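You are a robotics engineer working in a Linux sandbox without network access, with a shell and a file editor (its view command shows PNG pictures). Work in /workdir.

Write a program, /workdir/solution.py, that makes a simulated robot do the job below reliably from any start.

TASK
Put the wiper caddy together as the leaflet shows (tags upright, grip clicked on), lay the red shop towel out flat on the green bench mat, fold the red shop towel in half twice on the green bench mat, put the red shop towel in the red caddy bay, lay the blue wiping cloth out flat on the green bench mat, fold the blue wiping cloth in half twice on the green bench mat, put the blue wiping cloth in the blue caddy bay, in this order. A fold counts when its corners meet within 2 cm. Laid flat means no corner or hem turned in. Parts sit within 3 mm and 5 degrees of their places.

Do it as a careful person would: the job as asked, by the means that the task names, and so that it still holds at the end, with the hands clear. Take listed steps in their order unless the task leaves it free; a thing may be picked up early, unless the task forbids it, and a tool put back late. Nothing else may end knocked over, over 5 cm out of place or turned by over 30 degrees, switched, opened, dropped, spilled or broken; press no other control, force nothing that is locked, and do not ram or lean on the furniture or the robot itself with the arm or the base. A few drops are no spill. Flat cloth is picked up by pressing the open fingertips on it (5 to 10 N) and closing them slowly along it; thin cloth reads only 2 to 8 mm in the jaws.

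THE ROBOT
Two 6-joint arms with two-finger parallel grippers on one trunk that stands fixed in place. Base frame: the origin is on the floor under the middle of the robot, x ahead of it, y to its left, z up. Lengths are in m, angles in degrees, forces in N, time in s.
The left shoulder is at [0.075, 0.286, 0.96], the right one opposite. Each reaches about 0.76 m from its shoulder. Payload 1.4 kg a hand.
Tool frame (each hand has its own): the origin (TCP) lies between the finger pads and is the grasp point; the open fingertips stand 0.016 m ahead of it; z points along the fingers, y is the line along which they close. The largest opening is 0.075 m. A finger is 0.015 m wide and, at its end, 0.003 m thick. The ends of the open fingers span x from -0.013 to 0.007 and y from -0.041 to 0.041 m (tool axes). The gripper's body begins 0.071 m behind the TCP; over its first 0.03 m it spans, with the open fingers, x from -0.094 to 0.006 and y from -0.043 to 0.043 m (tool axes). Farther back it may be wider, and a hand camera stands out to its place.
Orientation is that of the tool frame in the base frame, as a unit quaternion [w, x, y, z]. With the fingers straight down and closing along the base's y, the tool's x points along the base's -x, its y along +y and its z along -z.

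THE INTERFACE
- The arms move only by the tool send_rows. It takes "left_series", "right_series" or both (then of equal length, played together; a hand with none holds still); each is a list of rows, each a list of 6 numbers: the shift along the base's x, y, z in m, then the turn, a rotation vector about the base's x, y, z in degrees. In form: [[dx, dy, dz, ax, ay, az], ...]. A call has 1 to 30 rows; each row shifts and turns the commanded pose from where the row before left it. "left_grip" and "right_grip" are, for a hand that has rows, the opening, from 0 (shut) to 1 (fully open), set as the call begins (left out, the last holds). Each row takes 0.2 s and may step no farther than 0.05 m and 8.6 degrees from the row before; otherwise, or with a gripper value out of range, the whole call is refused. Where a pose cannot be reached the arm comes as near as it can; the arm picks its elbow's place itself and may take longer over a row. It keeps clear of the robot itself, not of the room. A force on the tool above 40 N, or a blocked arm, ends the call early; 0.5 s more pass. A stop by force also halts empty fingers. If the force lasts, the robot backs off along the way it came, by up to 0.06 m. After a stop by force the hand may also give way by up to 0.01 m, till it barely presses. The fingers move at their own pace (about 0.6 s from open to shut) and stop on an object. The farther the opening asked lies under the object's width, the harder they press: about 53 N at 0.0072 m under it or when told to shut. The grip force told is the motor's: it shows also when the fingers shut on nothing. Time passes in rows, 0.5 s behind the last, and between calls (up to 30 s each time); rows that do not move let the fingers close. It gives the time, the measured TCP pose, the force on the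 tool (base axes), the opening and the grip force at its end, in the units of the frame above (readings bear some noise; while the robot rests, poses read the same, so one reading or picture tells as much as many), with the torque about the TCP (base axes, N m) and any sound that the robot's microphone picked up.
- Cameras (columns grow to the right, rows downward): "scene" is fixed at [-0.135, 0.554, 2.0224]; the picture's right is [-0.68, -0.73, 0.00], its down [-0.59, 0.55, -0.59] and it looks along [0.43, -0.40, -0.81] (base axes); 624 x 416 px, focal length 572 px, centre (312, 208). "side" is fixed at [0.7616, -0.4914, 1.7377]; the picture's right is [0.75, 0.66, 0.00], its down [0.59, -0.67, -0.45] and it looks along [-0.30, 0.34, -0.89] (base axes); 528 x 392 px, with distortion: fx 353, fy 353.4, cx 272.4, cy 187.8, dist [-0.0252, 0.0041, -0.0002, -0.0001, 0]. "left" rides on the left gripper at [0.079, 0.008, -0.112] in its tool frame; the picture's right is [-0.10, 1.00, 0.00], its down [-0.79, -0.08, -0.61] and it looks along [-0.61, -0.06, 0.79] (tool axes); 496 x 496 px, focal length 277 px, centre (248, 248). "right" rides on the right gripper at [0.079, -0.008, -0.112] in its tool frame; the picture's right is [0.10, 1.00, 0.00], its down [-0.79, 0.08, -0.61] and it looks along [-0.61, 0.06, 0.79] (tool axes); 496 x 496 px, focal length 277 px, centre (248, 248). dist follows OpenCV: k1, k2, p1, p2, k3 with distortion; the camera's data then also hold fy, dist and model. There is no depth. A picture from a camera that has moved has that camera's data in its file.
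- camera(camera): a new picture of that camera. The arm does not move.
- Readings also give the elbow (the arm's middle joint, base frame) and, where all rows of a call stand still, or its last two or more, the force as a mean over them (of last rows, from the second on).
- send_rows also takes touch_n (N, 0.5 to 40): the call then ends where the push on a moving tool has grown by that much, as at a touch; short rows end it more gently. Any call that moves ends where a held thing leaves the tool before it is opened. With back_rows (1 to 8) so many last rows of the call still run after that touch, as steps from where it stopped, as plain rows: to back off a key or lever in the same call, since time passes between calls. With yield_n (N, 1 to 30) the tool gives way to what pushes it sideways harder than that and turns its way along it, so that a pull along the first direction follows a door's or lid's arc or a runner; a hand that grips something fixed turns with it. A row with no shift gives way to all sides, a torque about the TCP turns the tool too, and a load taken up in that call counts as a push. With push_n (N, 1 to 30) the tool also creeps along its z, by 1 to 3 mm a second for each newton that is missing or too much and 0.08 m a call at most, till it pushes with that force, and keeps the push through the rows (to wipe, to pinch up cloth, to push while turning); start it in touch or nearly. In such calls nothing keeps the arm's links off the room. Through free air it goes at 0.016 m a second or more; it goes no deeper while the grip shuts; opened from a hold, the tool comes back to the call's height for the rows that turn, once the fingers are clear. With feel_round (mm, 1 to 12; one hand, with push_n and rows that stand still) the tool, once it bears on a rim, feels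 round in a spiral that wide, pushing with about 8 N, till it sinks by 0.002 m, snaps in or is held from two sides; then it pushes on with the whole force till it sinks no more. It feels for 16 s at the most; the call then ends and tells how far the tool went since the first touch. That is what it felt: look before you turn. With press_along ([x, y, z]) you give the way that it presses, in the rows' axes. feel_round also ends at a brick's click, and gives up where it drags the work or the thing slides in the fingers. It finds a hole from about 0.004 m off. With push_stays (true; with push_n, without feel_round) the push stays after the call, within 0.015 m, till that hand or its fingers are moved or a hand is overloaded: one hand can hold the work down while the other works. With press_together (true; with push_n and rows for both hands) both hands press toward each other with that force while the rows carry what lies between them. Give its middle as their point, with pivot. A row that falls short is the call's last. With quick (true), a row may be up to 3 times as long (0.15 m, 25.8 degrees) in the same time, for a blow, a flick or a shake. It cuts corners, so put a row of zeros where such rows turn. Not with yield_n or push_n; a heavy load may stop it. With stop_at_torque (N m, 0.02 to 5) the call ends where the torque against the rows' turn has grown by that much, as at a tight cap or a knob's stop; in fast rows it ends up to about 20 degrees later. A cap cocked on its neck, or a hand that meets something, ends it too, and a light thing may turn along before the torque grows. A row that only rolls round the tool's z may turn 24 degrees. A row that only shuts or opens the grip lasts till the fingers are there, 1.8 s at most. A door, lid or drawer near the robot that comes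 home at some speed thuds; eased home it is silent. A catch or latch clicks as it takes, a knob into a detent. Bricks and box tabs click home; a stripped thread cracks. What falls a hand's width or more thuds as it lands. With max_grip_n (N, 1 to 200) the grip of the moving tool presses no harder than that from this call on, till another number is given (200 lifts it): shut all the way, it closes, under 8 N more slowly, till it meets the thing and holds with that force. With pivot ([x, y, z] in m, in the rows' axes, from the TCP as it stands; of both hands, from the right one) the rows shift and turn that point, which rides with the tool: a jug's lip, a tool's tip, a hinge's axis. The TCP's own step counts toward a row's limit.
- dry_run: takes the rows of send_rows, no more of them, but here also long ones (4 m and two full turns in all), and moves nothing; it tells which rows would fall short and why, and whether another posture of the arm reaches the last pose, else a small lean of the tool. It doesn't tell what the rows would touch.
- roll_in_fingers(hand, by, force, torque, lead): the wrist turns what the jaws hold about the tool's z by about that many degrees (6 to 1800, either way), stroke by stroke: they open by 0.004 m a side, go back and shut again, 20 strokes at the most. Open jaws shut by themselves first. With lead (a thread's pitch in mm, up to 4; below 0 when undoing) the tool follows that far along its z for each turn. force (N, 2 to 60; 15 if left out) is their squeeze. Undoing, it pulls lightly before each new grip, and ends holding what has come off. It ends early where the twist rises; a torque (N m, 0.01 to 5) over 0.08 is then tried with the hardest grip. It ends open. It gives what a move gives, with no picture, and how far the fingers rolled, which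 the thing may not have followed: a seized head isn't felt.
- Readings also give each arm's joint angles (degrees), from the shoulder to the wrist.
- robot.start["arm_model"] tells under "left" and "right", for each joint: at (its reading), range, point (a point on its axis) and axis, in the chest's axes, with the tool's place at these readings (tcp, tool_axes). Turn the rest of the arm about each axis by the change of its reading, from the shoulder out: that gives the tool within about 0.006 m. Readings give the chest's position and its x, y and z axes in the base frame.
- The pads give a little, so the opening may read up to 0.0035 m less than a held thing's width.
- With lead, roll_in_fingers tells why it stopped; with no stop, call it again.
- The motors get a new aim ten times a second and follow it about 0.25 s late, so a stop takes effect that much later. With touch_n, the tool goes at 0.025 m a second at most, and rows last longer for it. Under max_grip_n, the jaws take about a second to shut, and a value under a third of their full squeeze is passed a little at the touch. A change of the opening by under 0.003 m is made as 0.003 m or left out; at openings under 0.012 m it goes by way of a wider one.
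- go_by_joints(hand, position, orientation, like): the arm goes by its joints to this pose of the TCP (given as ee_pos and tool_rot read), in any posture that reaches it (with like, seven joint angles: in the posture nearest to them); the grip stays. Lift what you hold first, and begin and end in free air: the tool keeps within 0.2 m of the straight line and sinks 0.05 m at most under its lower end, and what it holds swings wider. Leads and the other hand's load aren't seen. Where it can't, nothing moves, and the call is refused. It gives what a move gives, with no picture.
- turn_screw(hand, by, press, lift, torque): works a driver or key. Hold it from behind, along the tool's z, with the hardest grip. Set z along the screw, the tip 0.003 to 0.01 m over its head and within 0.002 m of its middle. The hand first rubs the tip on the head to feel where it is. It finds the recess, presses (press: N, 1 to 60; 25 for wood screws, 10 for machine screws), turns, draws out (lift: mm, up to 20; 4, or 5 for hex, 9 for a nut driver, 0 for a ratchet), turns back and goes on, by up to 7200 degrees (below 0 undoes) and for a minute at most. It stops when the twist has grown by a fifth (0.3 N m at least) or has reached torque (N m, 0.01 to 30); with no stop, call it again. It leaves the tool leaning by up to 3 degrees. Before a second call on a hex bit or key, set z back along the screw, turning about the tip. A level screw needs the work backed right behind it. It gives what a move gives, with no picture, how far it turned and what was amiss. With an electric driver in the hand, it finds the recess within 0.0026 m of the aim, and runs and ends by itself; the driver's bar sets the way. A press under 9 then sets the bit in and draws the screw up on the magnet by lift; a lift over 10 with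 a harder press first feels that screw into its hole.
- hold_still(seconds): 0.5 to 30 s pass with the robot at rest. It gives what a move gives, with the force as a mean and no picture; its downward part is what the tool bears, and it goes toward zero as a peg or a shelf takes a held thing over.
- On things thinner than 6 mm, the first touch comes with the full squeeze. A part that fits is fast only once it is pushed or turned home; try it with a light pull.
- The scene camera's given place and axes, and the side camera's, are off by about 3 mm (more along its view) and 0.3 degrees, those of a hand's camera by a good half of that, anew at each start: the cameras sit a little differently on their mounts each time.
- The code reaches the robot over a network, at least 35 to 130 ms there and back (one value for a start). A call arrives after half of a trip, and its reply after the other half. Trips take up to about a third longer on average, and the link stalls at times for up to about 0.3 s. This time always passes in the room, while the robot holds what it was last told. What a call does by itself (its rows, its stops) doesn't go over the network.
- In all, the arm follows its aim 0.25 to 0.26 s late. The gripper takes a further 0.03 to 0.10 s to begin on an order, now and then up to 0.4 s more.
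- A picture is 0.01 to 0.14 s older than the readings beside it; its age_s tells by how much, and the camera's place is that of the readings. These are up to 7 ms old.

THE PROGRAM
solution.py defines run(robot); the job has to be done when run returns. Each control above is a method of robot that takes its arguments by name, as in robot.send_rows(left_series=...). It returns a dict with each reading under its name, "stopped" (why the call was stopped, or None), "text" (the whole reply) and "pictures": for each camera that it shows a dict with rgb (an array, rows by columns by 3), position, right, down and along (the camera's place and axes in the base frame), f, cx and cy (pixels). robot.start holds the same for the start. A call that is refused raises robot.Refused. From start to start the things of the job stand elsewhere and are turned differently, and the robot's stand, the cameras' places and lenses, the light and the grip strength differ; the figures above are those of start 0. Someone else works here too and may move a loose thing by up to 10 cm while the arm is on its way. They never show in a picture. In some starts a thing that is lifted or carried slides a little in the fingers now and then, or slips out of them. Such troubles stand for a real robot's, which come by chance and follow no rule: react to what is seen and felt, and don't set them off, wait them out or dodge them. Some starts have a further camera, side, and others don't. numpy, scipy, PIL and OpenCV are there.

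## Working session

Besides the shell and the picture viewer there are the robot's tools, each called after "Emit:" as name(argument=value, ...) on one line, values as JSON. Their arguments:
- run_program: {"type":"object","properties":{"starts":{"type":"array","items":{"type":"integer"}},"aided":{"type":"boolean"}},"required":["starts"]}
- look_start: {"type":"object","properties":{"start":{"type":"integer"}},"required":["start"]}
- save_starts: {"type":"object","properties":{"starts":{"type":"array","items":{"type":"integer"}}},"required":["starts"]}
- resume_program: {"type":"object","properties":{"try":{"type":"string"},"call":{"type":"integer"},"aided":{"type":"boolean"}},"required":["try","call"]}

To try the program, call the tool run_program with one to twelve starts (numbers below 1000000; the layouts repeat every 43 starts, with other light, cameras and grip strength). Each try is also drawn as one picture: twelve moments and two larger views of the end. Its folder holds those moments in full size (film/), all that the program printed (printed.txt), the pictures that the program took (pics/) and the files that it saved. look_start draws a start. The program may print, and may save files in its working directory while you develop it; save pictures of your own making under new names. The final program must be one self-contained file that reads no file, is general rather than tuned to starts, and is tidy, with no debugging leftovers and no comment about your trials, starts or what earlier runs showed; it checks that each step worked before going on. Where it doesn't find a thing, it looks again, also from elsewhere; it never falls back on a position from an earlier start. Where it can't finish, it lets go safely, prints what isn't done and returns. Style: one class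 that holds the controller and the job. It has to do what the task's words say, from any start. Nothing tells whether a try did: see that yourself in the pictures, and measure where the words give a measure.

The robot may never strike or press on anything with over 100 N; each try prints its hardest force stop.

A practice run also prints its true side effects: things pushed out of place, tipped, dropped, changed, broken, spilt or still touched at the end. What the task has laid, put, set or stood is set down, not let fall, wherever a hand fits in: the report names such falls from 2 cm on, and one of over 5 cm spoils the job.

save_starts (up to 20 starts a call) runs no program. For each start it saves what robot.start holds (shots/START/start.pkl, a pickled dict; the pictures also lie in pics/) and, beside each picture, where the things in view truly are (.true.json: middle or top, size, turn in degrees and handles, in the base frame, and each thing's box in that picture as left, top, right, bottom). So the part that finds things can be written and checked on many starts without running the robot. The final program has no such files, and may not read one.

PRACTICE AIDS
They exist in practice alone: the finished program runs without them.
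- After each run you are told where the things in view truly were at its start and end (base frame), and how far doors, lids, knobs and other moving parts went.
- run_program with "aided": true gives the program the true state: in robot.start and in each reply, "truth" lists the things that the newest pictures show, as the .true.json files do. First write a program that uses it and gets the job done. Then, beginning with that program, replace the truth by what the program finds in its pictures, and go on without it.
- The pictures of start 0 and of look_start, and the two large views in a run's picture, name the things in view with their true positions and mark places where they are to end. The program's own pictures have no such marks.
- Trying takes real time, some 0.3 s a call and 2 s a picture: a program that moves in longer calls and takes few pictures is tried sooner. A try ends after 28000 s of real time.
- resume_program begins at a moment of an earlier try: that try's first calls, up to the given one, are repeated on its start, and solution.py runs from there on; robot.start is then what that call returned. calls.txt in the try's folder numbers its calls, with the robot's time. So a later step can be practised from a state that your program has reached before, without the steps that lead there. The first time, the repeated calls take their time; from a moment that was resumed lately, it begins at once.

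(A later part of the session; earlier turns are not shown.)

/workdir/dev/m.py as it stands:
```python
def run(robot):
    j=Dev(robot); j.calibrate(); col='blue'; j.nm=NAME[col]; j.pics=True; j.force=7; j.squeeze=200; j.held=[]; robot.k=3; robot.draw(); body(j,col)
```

```bash
cd /workdir; cat src/50_fold.py
```

```text
    # ------------------------------------------------------------ spreading a cloth

    def draw_out(self, cloth):
        """Lift a heap by a jutting corner and trail it across the mat; gives the places where it was let go."""
        hand = 'left' if cloth['middle'][1] > 0.0 else 'right'
        choices = []
        for corner in cloth['corners']:
            for cost, poses, _ in self.pinch_stances(hand, cloth, corner['point'] + 0.02 * corner['inward'], 0.05)[:1]:
                merit = length(corner['point'] - cloth['middle']) + 0.06 * corner_merit(corner) - 0.012 * cost
                choices.append((merit + self.random.normal(0, 0.005), poses))
        choices = choices or self.pinch_stances(hand, cloth, cloth['middle'], 0.05)[:1]
        if not choices:
            raise RuntimeError(f"the {cloth['colour']} cloth is out of reach")
        return self.trail_over_mat(hand, max(choices, key=lambda choice: choice[0])[1][0], cloth['middle'])

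    def trail_over_mat(self, hand, pose, middle):
        """Pinch a cloth with one hand and trail it across the mat; gives the places where it was let go."""
        self.park(OTHER[hand])
        self.plan({hand: pose})
        if self.pinch({hand: pose}, middle, 0.05):
            side = SIDE[hand]
            route = [at_height(0.6 * middle + 0.4 * pose[0][:2], 0.4), (0, -0.13 * side, 0.41),
                     (0, 0.12 * side, 0.06), (0, 0.01 + 0.15 * side, 0.026)]
            self.move({hand: [self.reach_down(hand, point) for point in route]})
        self.let_go([hand], 0.05)
        return [self.tips(hand)[:2]]

    def plan_lay(self, cloth, handled):
        """Both hands' poses for pinching the ends of a hem, one not handled just now if possible,
        and the way along x (1 or -1) that this hem faces; the poses are None if there is no such pair."""
        hems = [(merit * 0.45 ** sum(any(length(end['point'] - place) < 0.07 for place in handled) for end in ends), *ends)
                for merit, *ends in likely_hems(cloth)]
        best, plan = 0, (None, 0)
        swing = 100 if cloth['area'] < 0.045 or hem_faults(cloth)[2][1::2].min() > 0.015 else 55
        for merit, a, b in sorted(hems, key=lambda hem: -hem[0])[:5]:
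            along = unit(b['point'] - a['point'])
            inward = np.array([-along[1], along[0]])
            ends = [end['point'] + 0.018 * end['inward'] + (PINCH_WIDTH / 2 + OVERHANG - 0.013) * inward for end in (a, b)]
            for left, right in (ends, ends[::-1]):
                if merit > best and abs(wrap(heading(left - right) - 90)) < swing:
                    poses, cost = self.best_stance({
                        'left': self.pinch_stances('left', cloth, left, PINCH_WIDTH, heading(right - left)),
                        'right': self.pinch_stances('right', cloth, right, PINCH_WIDTH, heading(left - right))})
                    if merit / (1 + 0.1 * cost) > best:
                        best = merit / (1 + 0.1 * cost)
                        plan = {hand: path[0] for hand, path in poses.items()}, 1 if cross(inward, right - left) > 0 else -1
        return plan

    def lay_out(self, cloth, grips, way):
        """Lift the cloth by the ends of a hem, pull that taut and trail the cloth onto the mat. The hands then
        draw back, so that the hem comes to lie outward. Gives the places where the cloth was let go."""
        self.plan(grips)
        if not self.pinch(grips, cloth['middle']):
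            self.put_down(HANDS)
            return [pose[0][:2] for pose in grips.values()]
        line = self.tips('left') - self.tips('right')
        swing = wrap(90 - heading(line))
        yaws = {hand: np.clip(self.wrist_state(hand, grips[hand])[3] + swing + 28 * SIDE[hand], -85, 85) - 28 * SIDE[hand]
                for hand in HANDS}
        leans = {'left': 16 * (yaws['left'] < -60), 'right': 6 * (yaws['right'] > 60)}
        landing = np.array([np.clip(self.bench[0][0] + way * 0.16, 0.245, 0.58) - self.bench[0][0],
                            max(0, length(line) - 0.24) / 2, 0])
        ahead, hanging, width = way * X, CLOTH_SIDE - PINCH_WIDTH - OVERHANG, min(length(line), 0.3)
        trail = dict.fromkeys(HANDS, 0)

        def step(back, height, tilt=0):
            return {hand: shifted(self.over_cloth(hand, landing - back * ahead + SIDE[hand] * width / 2 * Y, height,
                                                  yaws[hand], leans[hand], tilt * ahead), trail[hand]) for hand in HANDS}

        self.follow([{hand: shifted(self.aim(hand), 0.08 * max(toward(swing)[0], 0) * Z) for hand in HANDS}, step(0.22, hanging + 0.07)])
        trail = {hand: self.trail(hand) * [1, 0, 1] for hand in HANDS}
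        if min(self.tips(hand)[2] for hand in HANDS) < hanging + 0.03:
            say('ACT held down')
            self.put_down(HANDS)
            return [pose[0][:2] for pose in grips.values()]
        for _ in range(5):
            width += 0.025
            self.follow([step(0.22, hanging + 0.07)], speed=0.1)
            reached = length(self.tips('left') - self.tips('right'))
            if width - reached > 0.015 or width > 0.3:
                break
        width = reached + 0.012
        say('PINCH width', round(reached, 3), [self.opening(hand) for hand in HANDS], way, yaws)
        laid = self.follow([step(0.24, hanging + 0.015), step(0.195, hanging - 0.02), step(0.025, 0.035, -15), step(0, 0.018, -15),
                            step(0.014, 0.008, -12), step(0.022, 0.005, -6), step(0.03, 0.004)], speed=0.16)
        if not laid:
            self.put_down(HANDS)
        elif reached > 0.215 and max(map(self.opening, HANDS)) < 0.0032:
            trail, width = dict.fromkeys(HANDS, 0), reached
            self.unpinch(step(0.03, 0), PINCH_WIDTH + 0.004)
        else:
            say('NOWIPE')
            self.let_go(HANDS)
        return [np.array([0.11 * way, 0.12 * side]) for side in (1, -1)]

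    def stretch(self, cloth, way):
        """Slide the hem that faces this way along x outward, keeping it taut, until the cloth is drawn tight;
        tells whether the hands could do that."""
        first, second, third, fourth = np.roll(hem_faults(cloth)[0], 2 - way, 0)
        sides = [second - first, third - second, fourth - third, first - fourth]
        turned = np.mean([wrap(heading(side), 90) for side in sides])
        outward, along = way * toward(turned / 2)[:2], way * toward(turned / 2 + 90)[:2]
        tight = CLOTH_SIDE + 0.01 + abs((third - fourth) @ outward) / 2
        inset = (0.0045 + 0.0015 * way) * outward
        goal = way * np.clip(way * ((third + fourth) / 2 + tight * outward), [CLOTH_SIDE / 2 - 0.008, -0.016], [MAT_HALF - 0.006, 0.016])
        for opening in (0.064, 0.0):
            stances = {}
            for hand, tip, end in zip(HANDS[::-way], (first, second), (-along, along)):
                inner = cloth['outline'][length(cloth['outline'] - tip + 0.085 * end).argmin()]
                start = tip + (0.007 + opening / 2) * unit(inner - tip) - inset
                finish = goal + (CLOTH_SIDE / 2 - 0.002 - opening / 2) * end - inset
                finish += max(0, (start - finish) @ outward + 0.004) * outward
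                points = [start, finish - 0.85 * ((finish - start) @ outward) * outward, finish]
                square = wrap(heading(inner - tip) + 90, 180)
                stances[hand] = self.stances(hand, [(abs(off) / 120, square + off, points)
                                                    for off in ([0] if opening else range(-105, 106, 15))], opening)
            paths = self.best_stance(stances, 0.017)[0]
            if paths:
                return self.stroke([paths], opening, 5.0 if opening else 3.5)
        return False

    def comb(self, cloth, way):
        """Slide the hem that faces this way along x over the edge of the mat and back, so that the edge
        strips open what is turned under; tells whether the hands could do that."""
        corners, blunt = (np.roll(values, 2 - way, 0)[:2] for values in (cloth_corners(cloth), hem_faults(cloth)[1]))
        for opening, margin in ((0.045, 0.005), (0.0, 0.005), (0.0, 0.02)):
            stances = {}
            for hand, corner in zip(HANDS[::-way], corners):
                start = corner - [way * (0.022 + 1.4 * max(blunt.max(), 0.008)), SIDE[hand] * (0.012 + opening / 2)]
                out = np.array([way * max(MAT_HALF - margin, way * start[0] + 0.005), start[1]])
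                stances[hand] = self.stances(hand, [(abs(yaw) / 120, yaw, [start, out, out - [way * 0.06, 0]])
                                                    for yaw in ([0] if opening else range(-105, 106, 15))], opening)
            paths = self.best_stance(stances, 0.017)[0]
            if paths:
                legs = [{hand: path[leg:leg + 2] for hand, path in paths.items()} for leg in (0, 1)]
                return self.stroke(legs, opening, 4.0 if opening else 2.8)
        return False

    def pull_apart(self, cloth, side):
        """Slide the ends of the left (1) or right (-1) hem apart until it is tight; tells whether the hands could do that.
        The hand that reaches across comes and goes low, under the other arm."""
        tips = np.roll(hem_faults(cloth)[0], 1 - side, 0)[:2]
        along = unit(tips[1] - tips[0])
        inside = 0.012 * np.array([-along[1], along[0]])
        middle = np.clip(tips.mean(0), [-0.015, -1], [0.015, 1])
        routes = [[tip + inside - 0.006 * end, middle + inside + (CLOTH_SIDE / 2 - 0.002) * end]
                  for tip, end in zip(tips, (-along, along))]
        paths = min((self.best_stance({hand: self.stances(hand, [(abs(yaw) / 150, yaw, route) for yaw in range(-120, 121, 20)], 0.0)
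                                       for hand, route in zip(hands, routes)}, 0.025)
                     for hands in (HANDS, HANDS[::-1])), key=lambda choice: choice[1])[0]
        if paths is None:
            return False
        self.plan({hand: path[0] for hand, path in paths.items()})
        aside = {hand: shifted(path[0], 0.035 * Z + 0.09 * (SIDE[hand] - side) * Y) for hand, path in paths.items()}
        ready = self.move({hand: [aside[hand], shifted(path[0], 0.016 * Z + 0.015 * unit(path[0][0] - path[1][0]))]
                           for hand, path in paths.items()}, openings=dict.fromkeys(HANDS, 0.0))
        if ready:
            self.slide([paths], 3.5)
        self.move({hand: [shifted(self.pose(hand), 0.025 * Z), aside[hand]] for hand in HANDS}, speed=0.15)
        return ready

    def smooth(self, cloth, due, done):
        """Make the next stroke on a cloth that lies nearly open, and tell whether one was worth making. due lists
        the hems, by the way they face, that are to be drawn out next, and done the strokes since the cloth was laid."""
        _, blunt, short, _ = hem_faults(cloth)
        if len(done) >= STROKES or cloth['area'] < 0.042 or blunt.max() > 0.02 or abs(short[1::2] if due else short).max() > 0.033:
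            return False
        last = {way: stroke for stroke, way in done if stroke != self.pull_apart}
        combs = [(self.comb, way) for way in (1, -1) if last.get(way) != self.comb and done.count((self.comb, way)) < 2]
        tucked = [comb for comb in combs if np.roll(blunt, 2 - comb[1])[:2].max() > 0.0065]
        if due:
            way = due.pop(0)
            strokes = [comb for comb in tucked if comb[1] == way] + [(self.stretch, way)]
        else:
            strokes = [(self.pull_apart, side) for side in (1, -1) if short[1 - side] > 0.01]
            strokes += combs if strokes else [(self.stretch, 1), (self.stretch, -1)][::1 if short[3] > short[1] else -1]
            strokes = tucked + [stroke for stroke in strokes if done.count(stroke) < 1 + (stroke[0] == self.stretch)]
        for stroke, way in strokes:
            done.append((stroke, way))
            say('ACT', stroke.__name__[0].upper(), way)
            if stroke(cloth, way):
                if stroke == self.comb:
                    due[:] = -way, way
                return True
        return False

    def spread(self, cloth):
        """Lay a cloth out flat on the mat; gives it as it then lies."""
        colour, handled, due, done = cloth['colour'], [], [], []
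        for _ in range(SPREAD_STEPS):
            if lies_flat(cloth):
                return cloth
            if abs(cloth['middle']).max() > MAT_HALF:
                handled, due, done = self.draw_out(cloth), [], []
            elif not self.smooth(cloth, due, done):
                grips, way = self.plan_lay(cloth, handled)
                say('ACT lay', way)
                handled = self.lay_out(cloth, grips, way) if grips else self.draw_out(cloth)
                due, done = [-way, way] if grips else [], []
            cloth = self.survey(colour) or self.fetch_back(colour)
        raise RuntimeError(f'the {colour} cloth does not come to lie flat')

    # ------------------------------------------------------------ folding and stowing

    def fold_once(self, cloth):
        """Lift the flat cloth by the middle of its left and right hems, and trail it onto the mat away from the robot."""
        corners = cloth_corners(cloth)
        ends = {'left': corners[:2].mean(0), 'right': corners[2:].mean(0)}
        inward = {hand: unit(ends[OTHER[hand]] - ends[hand]) for hand in HANDS}
        paths = self.best_stance({hand: self.stances(hand, [(0, heading(inward[hand]), [ends[hand] + 0.017 * inward[hand]])], WIDE_PINCH)
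                                  for hand in HANDS})[0]
        grips = paths and {hand: path[0] for hand, path in paths.items()}
        if not (grips and self.hover(grips, WIDE_PINCH)):
            return False
        self.plan(grips)
        if self.nip(grips):
            say('ACT miss')
            self.unpinch(grips, WIDE_PINCH)
            return False
        self.move({hand: shifted(pose, 0.03 * Z) for hand, pose in grips.items()}, speed=0.1, openings=dict.fromkeys(HANDS, 0.0))
        if not self.holds_cloth(HANDS):
            say('ACT lost')
            self.unpinch(grips, WIDE_PINCH)
            return False
        width = length(self.tips('left') - self.tips('right'))
        hanging, spine = (CLOTH_SIDE - WIDE_PINCH) / 2, np.clip(0.455 - self.bench[0][0], -0.02, 0.12)
        trail = dict.fromkeys(HANDS, 0)

        def step(along, height, tilt=0, stretch=0.012):
            return {hand: shifted(self.over_cloth(hand, (spine + along, 0.015 + SIDE[hand] * (width + stretch) / 2), height,
                                                  -90 * SIDE[hand], 11 + 7 * SIDE[hand], tilt * X), trail[hand]) for hand in HANDS}

        self.follow([{hand: shifted(self.aim(hand), 0.11 * Z) for hand in HANDS}, step(-hanging - 0.045, hanging + 0.02)], speed=0.12)
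        self.shot('up1')
        trail = {hand: self.trail(hand) * [1, 0, 1] for hand in HANDS}
        self.follow([step(-hanging - 0.04, hanging + 0.006), step(0.01 - hanging, hanging - 0.015),
                     step(-0.03, 0.03, 35), step(0, 0.006, 35)], speed=0.1)
        held = self.holds_cloth(HANDS)
        self.follow([step(0, 0.009, 35, 0)], openings=dict.fromkeys(HANDS, 0.016), rest=1)
        self.follow([step(0.02, 0.025, 35, 0), step(0.02, 0.1, 18, 0)], speed=0.1)
        return held

    def take_hems(self, colour, hem, ahead):
        """Pinch both hems of the strip with the right hand; gives the place, or None if that failed. Fingertips move
        only the layer that they stand on. So they push the upper hem back, raise a ridge in the lower one,
        draw the upper hem over that ridge again, and pinch the two together."""
        def at(inside, height=0.0):
            return self.over_cloth('right', hem + inside * ahead, height, heading(ahead), 20)

        def place():
            return (self.pose('right')[0] - at(0)[0]) @ np.c_[ahead, Z]

        def touch(inside, width):
            self.move({'right': [at(place()[0], 0.02), at(inside - 0.006, 0.02), at(inside, 0.012)]}, speed=0.1, openings={'right': width})
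            trail = self.trail('right')
            self.press({'right': at(inside)}, 2.5)
            return trail

        def slide(goal, trail):
            way = np.sign(goal - place()[0])
            self.move({'right': shifted(self.pushing('right', at(goal), 2 * (0.6 * way * ahead - Z)), trail)}, speed=0.05)
            for _ in range(2):
                if (goal - place()[0]) * way > 0.003:
                    self.shift(['right'], (goal - place()[0]) * ahead, speed=0.05)
            say('PINCH push', round((goal - place()[0]) * 1000, 1))

        def nip(trail, height):
            inside = place()[0]
            self.move({'right': shifted(self.pushing('right', at(inside), -PINCH_FORCE * Z), trail)}, speed=0.05)
            self.set_fingers({'right': 0.0})
            self.move({'right': at(inside, height)}, speed=0.08, openings={'right': 0.0})
            return inside

        self.hover({'right': at(HEM_HOLD)}, WIDE_PINCH)
        lower, upper = hem_edges(self.picture('right'), colour, hem, ahead)
        overshoot = 0.0
        for _ in range(9):
            aim = (lower + HEM_HOLD if upper - lower > HEM_STEP else upper + 0.02) - overshoot
            trail = touch(aim, WIDE_PINCH)
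            inside, rise = place()
            overshoot = (overshoot + inside - aim) / 2
            lower, upper = hem_edges(self.picture('right'), colour, hem + np.clip(rise, -0.003, 0.002) * Z, ahead)
            say('PINCH probe', *(np.round(np.array([inside - lower, upper - lower, lower, rise, overshoot, aim]) * 1000, 1)))
            if lower > 0.025:
                break
            if upper - lower <= HEM_STEP and inside > upper + 0.008:
                slide(inside + HEM_STEP + 0.009 - (upper - lower), trail)
            elif lower + 0.005 < inside < upper - 0.002:
                inside = nip(trail, 0.008)
                say('PINCH inner', self.opening('right'))
                if not self.holds_cloth(['right']):
                    self.unpinch({'right': at(inside)}, WIDE_PINCH)
                    continue
                if self.opening('right') < THICK_RIDGE:
                    self.set_fingers({'right': 0.026}); self.shot('open', ['right'])
                    trail = touch(upper + 0.008, 0.026); self.shot('on', ['right'])
                    slide(lower + 0.012, trail); self.shot('back', ['right'])
                    inside = place()[0]
                    self.move({'right': shifted(self.pose('right'), 0.004 * Z)}, speed=0.05)
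                    self.set_fingers({'right': 0.0}); self.shot('shut', ['right'])
                self.move({'right': at(inside, 0.025)}, speed=0.08)
                view = self.picture('right')
                below = hem + (lower + 0.004) * ahead + np.linspace(-0.01, 0.01, 9)[:, None] * np.cross(Z, ahead)
                say('PINCHH', self.opening('right'), sample(view[colour], project(view, below))); self.corners('hem')
                if self.opening('right') >= THIN_RIDGE and sample(view[colour], project(view, below)).mean() < 0.3:
                    return hem + inside * ahead
                break
        self.put_down(['right'])
        return None

    def fold_again(self, cloth):
        """Lift the strip by the middle of its hems and of its spine, and trail it onto the mat toward the right."""
        corners = np.c_[cloth_corners(cloth), np.full(4, CLOTH_TOP)]
        left = unit(corners[0] + corners[1] - corners[2] - corners[3])
        ahead, yaw = np.cross(left, Z), heading(left) - 90
        stances = self.stances('left', [(0, yaw, [corners[::3].mean(0) - 0.028 * ahead])], PINCH_WIDTH)
        if not stances:
            return False
        far = stances[0][1][0]
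        self.park('left')
        hem = self.take_hems(cloth['colour'], corners[1:3].mean(0), ahead)
        if hem is None:
            return False
        turns = sorted(itertools.product(range(0, 61, 5), range(0, 46, 5), range(-30, 31, 15)),
                       key=lambda choice: np.hypot(choice[0], choice[1] - 20) + 0.7 * abs(choice[2]))
        aside = (shifted(self.on_cloth(hem, tipped(-tilt * left) @ hand_rotation(yaw + skew, lean)), 0.005 * Z)
                 for tilt, lean, skew in turns)
        aside = next((pose for pose in aside if self.room('right', pose) > 2 and self.arm_gap({'right': pose, 'left': far}) > 0.014
                      and self.trunk_gap('right', pose) > 0.025 and self.gap_to_things('right', pose, 0) > 0.008), None)
        if aside is None:
            say('PINCH no room')
            return self.put_down(['right'])
        self.move({'right': [shifted(self.aim('right'), -0.01 * Z), aside],
                   'left': [shifted(far, 0.03 * ahead + 0.15 * left + 0.15 * Z), shifted(far, 0.015 * ahead + 0.05 * left + 0.03 * Z)]},
                  openings={'left': PINCH_WIDTH + 0.002})
        self.move({'left': shifted(far, 0.016 * Z)}, speed=0.1)
        for attempt in range(3):
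            self.press({'left': far}, PINCH_FORCE + 1)
            self.set_fingers({'left': 0.0})
            if self.holds_cloth(['left']):
                break
            self.move({'left': shifted(far, 0.02 * Z)}, speed=0.1)
            self.move({'left': shifted(far, 0.016 * Z)}, openings={'left': PINCH_WIDTH + 0.008}, rest=1)
        say('PINCHS', self.opening('left'), self.wrist_state('right', aside).round(), self.wrist_state('left', far).round(), self.wrist_state('left', self.pose('left')).round()); self.shot('spine', ['left'])
        if not self.holds_cloth(HANDS):
            return self.put_down(HANDS)
        width, middle = length(self.tips('right') - self.tips('left')), (self.tips('right') + self.tips('left')) / 2
        hanging, end = (CLOTH_SIDE - PINCH_WIDTH) / 2, 0.02

        def step(along, height, tilt, stretch=0.003):
            return {'right': self.over_cloth('right', (middle[0] - (width + stretch) / 2, end - along), height, 0, 20, -tilt * Y),
                    'left': self.over_cloth('left', (middle[0] + (width + stretch) / 2, end - along), height, 0, 2, (45 - tilt) * Y)}

        held = self.follow([step(end - middle[1], 0.03, 30), step(end - middle[1], 0.11, 30), step(-hanging - 0.05, hanging + 0.02, 30)],
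                           speed=0.1, openings=dict.fromkeys(HANDS, 0.0))
        self.shot('up2', ['right'])
        if not (held and self.follow([step(-hanging - 0.045, hanging + 0.006, 30), step(0.015 - hanging, hanging - 0.02, 35),
                                      step(-0.03, 0.03, 55), step(0, 0.008, 55)], speed=0.1)):
            return self.put_down(HANDS)
        say('PINCH down', [self.wrist_state(h, self.pose(h)).round() for h in HANDS], self.arm_gap({}), self.gap_to_things('right', self.pose('right'), 0.02))
        held = self.holds_cloth(HANDS)
        self.follow([step(0, 0.011, 55, 0)], openings=dict.fromkeys(HANDS, 0.02), rest=1)
        self.follow([step(0.025, 0.025, 55, 0), step(0.025, 0.1, 40, 0)], speed=0.1)
        return held

    def scoop(self, cloth):
        """Slide a finger of the right hand under the spine of the folded cloth and grip all its layers."""
        corners = np.c_[cloth_corners(cloth), np.full(4, MAT_TOP)]
        left = unit(corners[0] + corners[1] - corners[2] - corners[3])
        spine = corners[2:].mean(0) - SCOOP_ASIDE * np.cross(left, Z)

        def blade(inside, height, tilt, opening=0.05):
            rotation = tipped(-tilt * left) @ hand_rotation(heading(left) - 90)
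            return spine + inside * left + height * Z + rotation @ [0, opening / 2 + 0.003, -FINGERTIP - 0.002], rotation

        tilt = next((tilt for tilt in range(66, 44, -3) if self.room('right', blade(-0.007, 0, tilt)) > 2
                     and self.gap_to_things('right', blade(-0.007, 0, tilt), 0.05) > 0.004), None)
        if tilt is None:
            return False
        self.park('left')
        self.move({'right': [blade(-0.007, 0.09, tilt), blade(-0.007, 0.008, tilt)]}, openings={'right': 0.05}, max_grip_n=200)
        trail = self.trail('right')
        self.move({'right': shifted(blade(-0.007, -0.003, tilt), trail)}, speed=0.03)
        off = self.pose('right')[0] - blade(-0.007, 0, tilt)[0]
        say('PINCH scoop', tilt, trail, off); self.shot('scoop', ['right'])
        trail[2] += off[2]
        self.move({'right': [shifted(blade(inside, height, tilt), trail) for inside, height in ((-0.004, 0.0015), (SCOOP_DEPTH, 0.003))]}, speed=0.06)
        self.shot('in', ['right'])
        self.move({'right': shifted(blade(SCOOP_DEPTH, 0.014, tilt - 8), trail)}, speed=0.06)
        self.move({'right': shifted(blade(SCOOP_DEPTH + 0.002, 0.026, tilt - 16, 0.0), trail)}, speed=0.05, openings={'right': 0.0}, rest=1)
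        say('PINCHE', self.opening('right')); self.shot('shut', ['right'])
        return self.holds_cloth(['right']) or self.put_down(['right'])

    def stow(self, cloth):
        """Carry the folded cloth by its spine, and trail it over the wall into its bay."""
        def step(y, height, tilt):
            point = carried(self.caddy, [BAY_X[cloth['colour']] - SCOOP_ASIDE, y, 0])
            return {'right': self.over_cloth('right', point, height, heading(self.caddy[1][:, 0]), 6, -tilt * self.caddy[1][:, 1])}

        if not self.scoop(cloth):
            return False
        self.empty_bays = [bay for bay in self.empty_bays if bay != cloth['colour']]
        held = self.follow([step(0.28, 0.07, 40), step(0.19, 0.13, 35), step(0.11, 0.14, 35)], speed=0.12)
        self.shot('over', ['right', 'scene'])
        held = held and self.follow([step(0.06, 0.115, 40), step(0.015, 0.075, 40)], speed=0.08)
        self.shot('rim', ['right', 'scene'])
        held = held and self.follow([step(-0.015, 0.04, 38), step(-0.04, 0.022, 33)], speed=0.06) and self.holds_cloth(['right'])
        self.shot('down', ['right', 'scene'])
        self.set_fingers({'right': 0.017})
        self.move({'right': [shifted(self.aim('right'), rise * Z - 0.012 * self.caddy[1][:, 1]) for rise in (0.022, 0.14)]}, speed=0.1)
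        return held

    def lies_in_bay(self, colour):
        """Whether the cloth is seen to lie folded within its bay."""
        floor = bay_floor(self.caddy, colour)
        self.move({'right': self.view_pose('right', floor[0], 0.36, heading(floor[1][:, 0]), 0)}, openings={'right': 0.0})
        view = self.look('right')
        tag = covered(view, [box_corners(self.seat_of(colour + ' tag'), PART_SIZE[colour + ' tag'])])
        cloth = cloth_shape(colour, [{**view, colour: view[colour] > tag}])
        if cloth is None:
            return False
        outline = carried(inverse(floor), np.c_[cloth['outline'], np.zeros(len(cloth['outline']))])[:, :2]
        say('BAY', outline.min(0), outline.max(0), cloth['area']); self.corners('bay')
        return np.all(abs(outline) < [0.097, 0.105]) and np.ptp(outline[:, 0]) < 0.175 and 0.0175 < cloth['area'] < 0.028

    def fetch_back(self, colour):
        """Take a cloth out of its bay and onto the mat; gives it as it then lies."""
        for attempt in range(3):
            middle = bay_floor(self.caddy, colour)[0][:2] + 0.015 * attempt * Y[:2]
            for _, poses, _ in self.stances('right', [(0, yaw, [middle]) for yaw in range(-180, 180, 15)], 0.05)[:1]:
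                self.trail_over_mat('right', poses[0], middle)
            cloth = self.survey(colour)
            if cloth:
                return cloth
        raise RuntimeError(f'the {colour} cloth is not to be found')

    def put_away(self, colour):
        """Lay a cloth flat, fold it twice and put it in its bay. A step that leaves the cloth as it was
        is tried once more; where one comes out wrong, the cloth is laid flat again."""
        cloth, folds, tries, misses = self.whole_cloth(colour, []), 0, 0, 0
        while misses < FOLD_MISSES:
            if folds == 0:
                self.pics = False
                cloth = self.spread(cloth or self.fetch_back(colour))
                self.pics = True
            say('ACT', ('fold1', 'fold2', 'stow')[folds])
            done = (self.fold_once, self.fold_again, self.stow)[folds](cloth)
            if done and folds == 2 and self.lies_in_bay(colour):
                return
            cloth, slack = self.survey(colour), self.slack + 0.0007 * misses
            if done and folds < 2 and cloth and lies_folded(cloth, folds + 1, slack):
                folds, tries = folds + 1, 0
            elif tries == 0 and cloth and lies_folded(cloth, folds, slack):
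                tries, misses = 1, misses + 1
            else:
                folds, tries, misses = 0, 0, misses + 1
        raise RuntimeError(f'the {colour} cloth does not come to lie folded in its bay')
```

```bash
cd /workdir; cat src/20_core.py
```

```text
class CaddyJob:
    """The controller for both arms, and the job that it does with them."""

    def __init__(self, robot):
        self.robot = robot
        self.reading = robot.start
        self.bench = (BENCH_HEIGHT * Z, np.eye(3))
        self.caddy = self.leaflet = None
        self.parts = {}
        self.empty_bays = list(BAY_X)
        self.overview = []
        self.random = np.random.default_rng(0)
        self.command = {hand: self.read_pose(hand) for hand in HANDS}
        self.joints = {hand: arm_joints(hand, self.command[hand])[0] for hand in HANDS}
        self.play = {hand: np.zeros(6) for hand in HANDS}
        self.error = {hand: np.zeros(len(ERROR_SPREAD)) for hand in HANDS}
        self.doubt = {hand: np.diag(ERROR_SPREAD ** 2) for hand in HANDS}
        self.mount_shift = {hand: np.zeros(3) for hand in HANDS}
        self.mount = {hand: compose(inverse(self.read_pose(hand)), self.given_camera(robot.start['pictures'][hand]))
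                      for hand in HANDS}
        self.gains = dict.fromkeys(robot.start['pictures'])
        self.fixed = {name: None for name in robot.start['pictures'] if name not in HANDS}

    # ------------------------------------------------------------ where the hands are

    def read_pose(self, hand):
        """The tool's pose in the base frame as the motors tell it."""
        w, x, y, z = self.reading[hand + '_tool_rot']
        return np.array(self.reading[hand + '_ee_pos'], float), Rotation.from_quat([x, y, z, w]).as_matrix()

    def to_bench(self, hand, pose):
        """Where the tool truly is when the motors read this pose."""
        error = error_terms(hand, pose, self.play[hand]) @ self.error[hand]
        return compose(inverse(self.bench), nudged(pose, error))

    def to_motors(self, hand, pose, rounds=2):
        """What the motors read when the tool truly has this pose."""
        read = true = compose(self.bench, pose)
        for _ in range(rounds):
            read = nudged(true, -error_terms(hand, read, self.play[hand]) @ self.error[hand])
        return read

    def pose(self, hand):
        return self.to_bench(hand, self.read_pose(hand))

    def aim(self, hand):
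        return self.to_bench(hand, self.command[hand])

    def trail(self, hand):
        """How far the tool lags behind its command."""
        return self.aim(hand)[0] - self.pose(hand)[0]

    def opening(self, hand):
        return self.reading[hand + '_opening']

    def shoulder(self, hand):
        return carried(inverse(self.bench), ARM_FOOT * [1, SIDE[hand], 1])

    def bearing(self, hand, point):
        return heading(point - self.shoulder(hand))

    def room(self, hand, pose):
        """The least room, in degrees, that a joint has left at this pose."""
        return np.degrees(arm_joints(hand, self.to_motors(hand, pose, 1))[1])

    def within_reach(self, hand, pose, room=2.0, ahead=0.0):
        """The pose, leaning toward or away from the shoulder as little as the arm needs,
        about the point that lies so far ahead of the TCP."""
        read = self.to_motors(hand, pose, 1)
        axis = np.radians(toward(self.bearing(hand, pose[0] - pose[1] @ WRIST_TO_TCP) - 90))
        best = -np.inf, 0
        for lean in sorted(range(-40, 91, 2), key=abs):
            leaning = nudged(read, np.r_[0, 0, 0, lean * self.bench[1] @ axis], carried(read, ahead * Z))
            left = np.degrees(arm_joints(hand, leaning)[1])
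            if left >= min(room, best[0] + 0.5):
                best = left, lean
            if left >= room:
                break
        return nudged(pose, np.r_[0, 0, 0, best[1] * axis], carried(pose, ahead * Z))

    def balls(self, hand, pose):
        centres, radii = arm_balls(hand, compose(self.bench, pose))
        return carried(inverse(self.bench), centres), radii

    def trunk_gap(self, hand, pose):
        centres, radii = arm_balls(hand, compose(self.bench, pose))
        return (np.maximum(centres[:, 0] - TRUNK_FRONT, centres[:, 2] - TRUNK_TOP) - radii)[:len(HAND_BALLS) + 2].min()

    def pushing(self, hand, pose, force):
        """The command under which the soft joints hold this pose while the fingertips exert the force."""
        axes, points, tool = arm_axes(hand, arm_joints(hand, self.to_motors(hand, pose))[0])
        give = np.cross(axes, carried(tool, FINGERTIP * Z) - points) @ (self.bench[1] @ force) / JOINT_STIFFNESS
        return self.to_bench(hand, nudged(tool, give @ np.c_[np.cross(axes, tool[0] - points), axes]))

    def arm_gap(self, poses):
        """The least distance between the two arms; a hand that is not named stays where it is."""
        return ball_gap(*[self.balls(hand, poses.get(hand) or self.pose(hand)) for hand in HANDS])

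    def clear_of_each_other(self, poses):
        """The poses, leaning apart about their fingertips as little as the arms need."""
        for lean in range(0, 50, 2):
            leaning = {hand: nudged(pose, np.r_[0, 0, 0, np.radians(lean) * toward(-90 - 75 * SIDE[hand])],
                                    carried(pose, FINGERTIP * Z)) for hand, pose in poses.items()}
            if self.arm_gap(leaning) > 0.012:
                return leaning
        return poses

    def reach_down(self, hand, point, yaw=None, room=4.0):
        """The most upright pose at a point; the yaw follows the arm unless it is given."""
        point = np.asarray(point, float)
        yaw = self.bearing(hand, point) if yaw is None else yaw
        return self.within_reach(hand, (point, hand_rotation(yaw)), room)

    def tips(self, hand):
        return carried(self.pose(hand), FINGERTIP * Z)

    def tips_pose(self, hand, point, rotation):
        """A pose with the fingertips at a point, as near the rotation as the arm can reach."""
        return self.within_reach(hand, (point - FINGERTIP * rotation[:, 2], rotation), 4.0, FINGERTIP)

    # ------------------------------------------------------------ moving

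    def send(self, paths, openings=None, **options):
        """Run the hands through poses given as the motors read them; tells whether they got through."""
        count = len(next(iter(paths.values())))
        for part in np.array_split(np.arange(count), -(-count // 30)):
            poses = {hand: [self.command[hand]] + [path[i] for i in part] for hand, path in paths.items()}
            arguments = dict(options)
            for hand, path in poses.items():
                arguments[hand + '_series'] = [np.r_[b[0] - a[0], np.degrees(to_rotvec(b[1] @ a[1].T))].tolist()
                                               for a, b in zip(path, path[1:])]
            for hand, width in (openings or {}).items():
                arguments[hand + '_grip'] = float(np.clip(width / FULL_OPENING, 0, 1))
            self.note(self.robot.send_rows(**arguments))
            short = re.search(r'\brows? (\d+)', self.reading['text'])
            for hand, path in poses.items():
                if 'lies on the row' in self.reading['text']:
                    line = [nudged(a, share * np.r_[b[0] - a[0], to_rotvec(b[1] @ a[1].T)])
                            for a, b in zip(path, path[1:]) for share in np.linspace(0, 1, 21)]
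                    self.command[hand] = min(line, key=lambda pose: length(pose[0] - self.reading[hand + '_ee_pos']))
                elif self.reading['stopped']:
                    self.command[hand] = self.read_pose(hand)
                else:
                    self.command[hand] = path[min(int(short.group(1)), len(part))] if short else path[-1]
                    lack = re.search(hand + r' hand out of reach.*?short by ([\d.]+) m and ([\d.]+) deg', self.reading['text'])
                    if lack:
                        way = twist_between(self.command[hand], self.read_pose(hand)).reshape(2, 3)
                        share = np.minimum(1, np.array(lack.groups(), float) * [1, np.pi / 180] / (length(way) + 1e-9))
                        self.command[hand] = nudged(self.command[hand], (way * share[:, None]).ravel())
            if self.reading['stopped'] or short:
                return False
        return True

    def note(self, reading):
        """Take in a reading, and follow on which side of its backlash each joint lies."""
        self.reading = reading
        for hand in HANDS:
            q = arm_joints(hand, self.read_pose(hand))[0]
            self.play[hand] = np.clip(self.play[hand] + (q - self.joints[hand]) / 0.004, -1, 1)
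            self.joints[hand] = q

    def wrist_state(self, hand, pose):
        """Swing and yaw of a pose, the yaw counted so that the wrist never has to pass its stop."""
        swing, yaw = swing_and_yaw(pose[1])
        middle = self.bearing(hand, pose[0] - pose[1] @ WRIST_TO_TCP)
        return np.r_[np.degrees(swing), middle + wrap(yaw - middle)]

    def move(self, goals, speed=0.2, spin=38.0, openings=None, rest=0, **options):
        """Move each hand in straight lines to its pose, or through its list of poses."""
        routes = {hand: [self.aim(hand)] + (goal if isinstance(goal, list) else [goal]) for hand, goal in goals.items()}
        paths = {hand: [] for hand in routes}
        for leg in range(len(next(iter(routes.values()))) - 1):
            ends = {hand: [np.r_[pose[0], self.wrist_state(hand, pose)] for pose in route[leg:leg + 2]]
                    for hand, route in routes.items()}
            seconds = max(max(length(b[:3] - a[:3]) / speed, length(b[3:] - a[3:]) / spin) for a, b in ends.values())
            rows = int(seconds / 0.2 + 0.98) or 1
            for row in range(rows):
                poses = {}
                for hand, (a, b) in ends.items():
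                    state = a + (b - a) * (row + 1) / rows
                    rotation = from_rotvec(np.radians(state[3:6])) @ hand_rotation(state[6])
                    out = (state[:3] - self.shoulder(hand)) * [1, 1, 0]
                    position = state[:3] + max(0, NEAREST_REACH - length(out)) * unit(out)
                    poses[hand] = self.within_reach(hand, (position, rotation), 1.0)
                for hand, pose in self.clear_of_each_other(poses).items():
                    paths[hand].append(self.inside_stops(hand, self.to_motors(hand, pose)))
        paths = self.subdivided(paths, 3 if options.get('quick') else 1)
        return self.send({hand: path + path[-1:] * rest for hand, path in paths.items()}, openings, **options)

    @staticmethod
    def inside_stops(hand, pose):
        q, room = arm_joints(hand, pose)
        return pose if room >= 0 else arm_axes(hand, np.clip(q, *JOINT_RANGE.T))[2]

    def move_on(self, goals, **options):
        """A short move that allows for how far each tool now trails its command."""
        trail = {hand: twist_between(self.pose(hand), self.aim(hand)) for hand in goals}
        return self.move({hand: [nudged(pose, trail[hand]) for pose in (goal if isinstance(goal, list) else [goal])]
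                          for hand, goal in goals.items()}, **options)

    def subdivided(self, paths, allowance):
        """The paths with further rows put in wherever a step is too long for one."""
        last = {hand: self.command[hand] for hand in paths}
        finer = {hand: [] for hand in paths}
        for poses in zip(*paths.values()):
            steps = {hand: np.r_[pose[0] - last[hand][0], to_rotvec(pose[1] @ last[hand][1].T)]
                     for hand, pose in zip(paths, poses)}
            rows = 1 + int(max(max(length(s[:3]) / 0.049, length(s[3:]) / 0.148) for s in steps.values()) / allowance)
            for hand, step in steps.items():
                finer[hand] += [nudged(last[hand], step * (row + 1) / rows) for row in range(rows)]
                last[hand] = finer[hand][-1]
        return finer

    def follow(self, steps, **options):
        """Move through steps, each of which gives a pose for every hand that takes part."""
        return self.move({hand: [step[hand] for step in steps] for hand in steps[0]}, **options)

    def shift(self, hands, shift, **options):
        return self.move({hand: shifted(self.aim(hand), shift) for hand in hands}, **options)

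    def set_fingers(self, openings, rows=1, **options):
        return self.send({hand: [self.command[hand]] * rows for hand in openings}, openings, **options)

    def park_pose(self, hand):
        return self.reach_down(hand, at_height(self.shoulder(hand) + 0.24 * toward(35 * SIDE[hand]), 0.25))

    def park(self, *hands):
        self.move({hand: self.park_pose(hand) for hand in hands})

    # ------------------------------------------------------------ seeing

    @staticmethod
    def given_camera(picture):
        axes = np.array([picture['right'], picture['down'], picture['along']], float).T
        return np.array(picture['position'], float), Rotation.from_matrix(axes).as_matrix()

    def make_view(self, name, picture):
        """A picture with its colour masks and the best known place of its camera."""
        lens = picture.get('dist')
        if self.gains[name] is None:
            self.gains[name] = white_balance(picture['rgb'])
        image = picture['rgb'].astype(np.float32) * (1 if self.gains[name] is None else self.gains[name])
        view = {'name': name, 'image': image, **colour_masks(image),
                'focus': np.array([picture['f'], picture.get('fy', picture['f'])], float),
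                'centre': np.array([picture['cx'], picture['cy']], float) - 0.5,
                'lens': np.zeros(2) if lens is None else np.array(lens[:2], float)}
        if name in HANDS:
            view['tool'] = self.to_bench(name, compose(self.given_camera(picture), inverse(self.mount[name])))
            view['camera'] = compose(view['tool'], shifted(self.mount[name], self.mount_shift[name]))
        else:
            view['camera'] = self.fixed[name] or compose(inverse(self.bench), self.given_camera(picture))
        balls = [ball for hand in HANDS if hand != name for ball in zip(*self.balls(hand, self.pose(hand)))]
        view['clear'] = 1 - hidden_pixels(view, self.opening(name) if name in HANDS else 0, balls)
        return view

    def picture(self, name):
        return self.make_view(name, self.robot.camera(camera=name)['pictures'][name])

    def look(self, hand):
        """A picture from a hand, placed by the mat and the caddy in it; the arm's error is learnt from that.
        If it shows the mat far from where that is expected, the arm is given time to settle."""
        terms = np.kron(np.eye(2), self.bench[1].T) @ error_terms(hand, self.read_pose(hand), self.play[hand])
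        for patience in (2, 3, 4, 0):
            view = self.picture(hand)
            fits = []
            for doubt in (self.doubt[hand], self.doubt[hand] + np.diag(ERROR_SPREAD ** 2)):
                if not fits or fits[0]['strays'] > 0.2 * fits[0]['support']:
                    covariance = terms @ doubt @ terms.T + np.diag(POSE_NOISE ** 2)
                    fits.append({'doubt': doubt, 'covariance': covariance, **self.register(view, view['tool'][0], covariance)})
            fit = fits[-1] if fits[-1]['support'] > 1.15 * fits[0]['support'] + 25 else fits[0]
            if fit is fits[0] or not patience:
                break
            say('ASTRAY', [(f['support'], f['strays']) for f in fits], np.degrees(fit['twist'][3:]).round(1))
            self.note(self.robot.hold_still(seconds=patience))
        if fit is fits[0] and length(self.read_pose(hand)[0] - self.command[hand][0]) > 0.016:
            self.command[hand] = self.read_pose(hand)
        spread = fit['doubt'] @ terms.T
        gain = np.linalg.solve(np.eye(6) + fit['information'] @ fit['covariance'], fit['information'])
        self.error[hand] = self.error[hand] + spread @ np.linalg.solve(fit['covariance'], fit['twist'])
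        self.doubt[hand] = fit['doubt'] - spread @ ((gain + gain.T) / 2) @ spread.T
        self.caddy = fit['caddy']
        return {**view, 'tool': nudged(view['tool'], fit['twist']), 'camera': fit['camera'], 'caddy moved': fit['caddy moved'], 'support': fit['support']}

    def open_edges(self, view, colour):
        """The outline points of a colour that the caddy's walls and parts do not cause."""
        pixels = outline_points(view, view[colour])
        if self.caddy is None or not len(pixels):
            return pixels
        parts = covered(view, [box_corners(place, PART_SIZE[name]) for name, place in self.parts.items()])
        pixels = pixels[sample(parts, pixels) == 0]
        at_rim = carried(inverse(self.caddy), on_plane(view, pixels, CADDY_TOP))[:, :2]
        outside = (abs(at_rim) - CADDY_HALF).max(1)
        return pixels[outside > 0.015] if colour == 'green' else pixels[outside < -0.012]

    def register(self, view, about, covariance):
        """Fit the camera's place, and the caddy's, to the edges of the mat and the bays' coloured floors.
        The fit also tells how many of the mat's edge points support it, and how many stray."""
        edges = {colour: self.open_edges(view, colour) for colour in ['green'] + self.empty_bays}

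        def places(x):
            return nudged(view['camera'], x[:6], about), self.caddy and nudged(self.caddy, np.array([x[6], x[7], 0, 0, 0, x[8]]))

        def misfit(x):
            camera, caddy = places(x)
            off = [rectangle_misfit(view, edges['green'], camera, (MAT_TOP * Z, np.eye(3)), MAT_HALF)]
            return np.concatenate(off + [rectangle_misfit(view, edges[colour], camera, bay_floor(caddy, colour), PATCH_HALF) + 0.2
                                         for colour in self.empty_bays if caddy])

        joint = np.diag(np.r_[np.zeros(6), 0.002, 0.002, 0.01] ** 2)
        joint[:6, :6] = covariance
        widest = max(4.0, 1.5 * view['focus'][0] * np.sqrt(np.diag(covariance)[3:].max()))
        scales = np.r_[np.geomspace(widest, 0.7, int(4 * np.log(widest / 0.7))), 0.7]
        x, information, off = robust_fit(misfit, joint, scales)
        if (abs(off) < 1).sum() < 40:
            x, information = 0 * x, 0 * information
        on_mat, on_floors = np.split(abs(off) < 1.5, [len(edges['green'])])
        loose = information[6:, 6:] + np.linalg.inv(joint[6:, 6:])
        return {'twist': x[:6], 'camera': places(x)[0], 'caddy': places(x)[1], 'support': on_mat.sum(), 'strays': (~on_mat).sum(),
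                'information': information[:6, :6] - information[:6, 6:] @ np.linalg.solve(loose, information[6:, :6]),
                'caddy moved': (~on_floors).sum() > on_floors.sum() + 25}

    @staticmethod
    def match_rectangles(views, rectangles, low, high, yaws):
        """The level pose that best lays coloured rectangles (colour, x of the middle, half size)
        over what the views show, and the share of them that is seen."""
        step = 0.006
        grid = level_grid(low, high, step, PATCH_TOP)
        seen = {colour: np.max([sample(view[colour], project(view, grid)) for view in views], 0).astype(np.float32)
                for colour, _, _ in rectangles}
        around = level_grid([-0.27, -0.27], [0.271, 0.271], step, 0.0)
        best = None
        for yaw in yaws:
            score = 0
            for colour, middle, half in rectangles:
                off = (abs((around @ turn(Z, yaw))[..., :2] - [middle, 0]) - half).max(-1)
                kernel = (off < 0) - 0.5 * ((off >= 0) & (off < 0.025))
                score = score + cv2.filter2D(seen[colour], -1, kernel / (off < 0).sum(), borderType=cv2.BORDER_CONSTANT)
            if best is None or score.max() > best[0]:
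                best = score.max(), at_height(grid.reshape(-1, 3)[score.argmax()], 0.0), turn(Z, yaw)
        return best[1:], best[0] / len(rectangles)

    def find_mat(self):
        """Set the bench frame on the green mat."""
        views = [self.picture(name) for name in self.fixed]
        for attempt in range(4):
            mat, share = self.match_rectangles(views, [('green', 0.0, MAT_HALF)], (0.0, -0.9), (1.0, 0.9), range(-42, 43, 3))
            if share > 0.75:
                break
            hand = HANDS[attempt % 2]
            self.move({hand: self.reach_down(hand, [0.35, 0.1 * SIDE[hand] * (attempt // 2 * 2 + 1), 0.36])})
            views.append(self.picture(hand))
            self.park(hand)
        else:
            raise RuntimeError('the green mat is not to be seen')
        edges = [outline_points(view, view['green'], 2) for view in views]

        def place(x):
            return nudged(mat, np.array([x[0], x[1], 0, 0, 0, x[2]]))

        def misfit(x):
            return np.concatenate([rectangle_misfit(view, pixels, view['camera'], shifted(place(x), MAT_TOP * Z), MAT_HALF)
                                   for view, pixels in zip(views, edges)])

        self.bench = compose(self.bench, place(robust_fit(misfit, np.diag([0.02, 0.02, 0.05]) ** 2, [8, 6, 4, 4])[0]))

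    def find_caddy(self):
        """Find the caddy by the coloured floors of its bays; gives a view of it."""
        bays = [(colour, x, PATCH_HALF) for colour, x in BAY_X.items()]
        for target in ((0.02, -0.25, 0), (0.1, -0.36, 0), (0.0, -0.14, 0)):
            self.fly({'right': self.view_pose('right', target, 0.46, 0, 14)})
            self.caddy = None
            caddy, share = self.match_rectangles([self.look('right')], bays, (-0.35, -0.7), (0.45, 0.7), range(-180, 180, 4))
            if share > 0.6:
                self.caddy = caddy
                return self.look('right')
        raise RuntimeError('the caddy is not to be seen')

    def view_pose(self, hand, target, distance, yaw=None, slant=8.0):
        """A pose from which the hand's camera sees the target clear of the fingers, slant degrees off plumb."""
        target = np.asarray(target, float)
        yaw = self.bearing(hand, target) if yaw is None else yaw
        sight = turn(Y, -14) @ Z
        for lean in sorted(range(-45, 70, 3), key=abs):
            rotation = turn(toward(self.bearing(hand, target) - 90), lean) @ hand_rotation(yaw, slant - 14)
            pose = target - rotation @ (distance * sight + self.mount[hand][0]), rotation
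            joints, room = arm_joints(hand, self.to_motors(hand, pose, 1))
            if room > 0.05 and joints[2] > STEADY_ELBOW and length((pose[0] - self.shoulder(hand))[:2]) > NEAREST_REACH + 0.02:
                return pose
        return self.reach_down(hand, target + (distance - 0.1) * Z)

    def calibrate(self):
        """Find the mat and the caddy, and learn each arm's and each camera's error from pictures of them."""
        self.park(*HANDS)
        self.find_mat()
        views = []
        for hand in HANDS:
            ahead = self.bearing(hand, np.zeros(3))
            for target, distance, yaw, slant in (((0, 0, 0), 0.46, 0, 14), ((0.02, 0, 0), 0.36, 55, 14),
                                                 ((-0.03, 0, 0), 0.34, -55, 14), ((0, 0.12 * SIDE[hand], 0), 0.36, 0, 35)):
                self.move({hand: self.view_pose(hand, target, distance, ahead + yaw, slant)})
                views.append(self.look(hand))
            if hand == 'left':
                self.park(hand)
        shift = (np.mean([self.to_motors(hand, (0 * Z, FINGERS_DOWN))[0] for hand in HANDS], 0) - self.bench[0]) * [1, 1, 0]
        self.bench = shifted(self.bench, shift)
        for hand in HANDS:
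            self.error[hand][6:9] += shift
        views = [views[0], views[4], self.find_caddy()]
        self.park('right')
        for name in self.fixed:
            view = self.picture(name)
            fit = self.register(view, view['camera'][0], np.diag([0.012] * 3 + [0.008] * 3) ** 2)
            self.fixed[name] = view['camera'] = fit['camera']
            views.append(view)
        self.leaflet = search_leaflet(views)
```

```bash
cd /workdir; cat exp/batch055.py; echo ------; cat exp/r.py; echo -----; cat dev/go.sh; cat build.sh; ls dev exp | head -150; cat dev/ed.py
```

```text
class Late(Exception): pass
def run(robot):
    j=Dev(robot); j.calibrate(); j.mark('cal'); mock='mock' in os.getcwd()
    s=int(os.getcwd().split('start')[-1]); j.random=np.random.default_rng(s)
    j.taut=0.003; j.slack=0.015; j.wide=(0.036,0.046)[s//2%2]; say('VAR',j.wide)
    survey=j.survey
    def timed(c):
        r=survey(c)
        if j.reading['time']>680 and not j.pics and not (r and lies_flat(r)): raise Late
        return r
    Dev.survey=lambda self,c: timed(c)
    try:
        for col in ('red','blue')[::1-2*(s%2)]:
            j.nm=NAME[col]; say('ACT',col); j.put_away(col)
    except (Late,RuntimeError) as e:
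        say('END',repr(e))
        if mock:
            cloth=survey(col)
            for w in (1,-1): print(j.stretch(cloth,w), j.comb(cloth,w), j.pull_apart(cloth,w))
            due,done=[1,-1],[]
            while j.smooth(cloth,due,done): pass
            j.fold_once(cloth); j.fold_again(cloth); j.stow(cloth); j.lies_in_bay(col); Dev.survey=lambda self,c: survey(c); j.fetch_back(col)
------
class Late(BaseException): pass
def run(robot):
    j=Dev(robot); j.calibrate(); j.mark('cal'); mock='mock' in os.getcwd()
    s=int(os.getcwd().split('start')[-1]); j.random=np.random.default_rng(s)
    j.slack=0.003; say('VAR',j.slack)
    survey=j.survey
    def timed(c):
        r=survey(c)
        if j.reading['time']>1150 and not j.pics and not (r and lies_flat(r)) or j.reading['time']>1300: raise Late
        return r
    Dev.survey=lambda self,c: timed(c)
    for n in PART_SIZE:
        try: j.assemble(n); say('DONE',n,j.reading['time']); j.report(n)
        except RuntimeError as e:
            say('ERR',e); j.mark('err'); j.withdraw(); break
    j.mark('assembled')
    try:
        for col in ('red','blue')[mock:]:
            j.nm=NAME[col]; say('ACT',col); j.put_away(col); say('DONE',col,j.reading['time'])
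    except (Late,RuntimeError) as e:
        say('END',repr(e))
    if mock:
        cloth=survey(col); j.stretch(cloth,1); j.pull_apart(cloth,1); j.fold_once(cloth); j.fold_again(cloth); j.stow(cloth); j.lies_in_bay(col); Dev.survey=lambda self,c: survey(c); j.fetch_back(col)
        j.hover({'left':j.on_cloth((0.1,-0.1),hand_rotation(-40)),'right':j.on_cloth((-0.1,-0.1),hand_rotation(0))},0.03)
    j.withdraw()
-----
cd /workdir; M=dev/m.py; grep -q "calibrate" exp/r.py && M=""
./build.sh "$@" exp/r.py $M && python3 dev/mock.py ${MS:-1} && ./build.sh "$@" exp/r.py dev/guard.py
#!/bin/bash
# usage: build.sh [experiment.py]   (no argument: the final program)
cd /workdir
if [ -n "$1" ]; then cat src/[1-8]*.py dev/devtail.py "$@" > solution.py; else cat src/*.py > solution.py; fi
cat src/[1-8]*.py > dev/lib.py
python3 -m py_compile solution.py
dev:
__pycache__
acts.py
base0.py
cal004.pkl
cal004b.pkl
crop.py
cz.py
devtail.py
dv.py
ed.py
f1.py
f2.py
f3.py
f4.py
f5.py
go.sh
guard.py
hands.py
im.py
kin.py
last.sh
lib.py
logbot.py
m.py
mock.py
p1.py
parts.py
pin.py
pin2.py
pin3.py
rect.py
res.sh
roll.py
see.sh
see2.sh
sel.py
seq.sh
sim0.py
t1.py
t10.py
t11.py
t12.py
t13.py
t14.py
t15.py
t16.py
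t17.py
t18.py
t19.py
t2.py
t20.py
t21.py
t22.py
t23.py
t24.py
t25.py
t3.py
t30.py
t31.py
t32.py
t33.py
t34.py
t35.py
t36.py
t37.py
t38.py
t39.py
t4.py
t40.py
t41.py
t42.py
t43.py
t44.py
t45.py
t46.py
t47.py
t48.py
t5.py
t50.py
t51.py
t52.py
t53.py
t54.py
t6.py
t60.py
t61.py
t62.py
t63.py
t64.npy
t64.py
t65.py
t66.py
t7.py
t8.py
t9.py
tips.py
tops.py
vis0.py
zc.py
zz.py

exp:
batch042.py
batch046.py
batch055.py
batch056.py
batch1.py
common.py
drop047.py
drop048.py
e1.py
e10.py
e11.py
e12.py
e13.py
e14.py
e15.py
e16.py
e17.py
e18.py
e19.py
e2.py
e20.py
e3.py
e4.py
e5.py
e6.py
e7.py
e8.py
e9.py
r.py
def sub(f,a,b,c=1):
    f='/workdir/'+f; s=open(f).read(); assert s.count(a)>=1,(f,a); open(f,'w').write(s.replace(a,b) if c==0 else s.replace(a,b,c))
def between(f,a,b,new):
    f='/workdir/'+f; s=open(f).read(); i=s.index(a); k=s.index(b,i) if b else len(s); open(f,'w').write(s[:i]+new+s[k:])
HEAD,PARTS,CORE,ASM,CLOTH,FOLD=['src/'+n+'.py' for n in '10_head 15_parts 20_core 30_assembly 40_cloth 50_fold'.split()]
```

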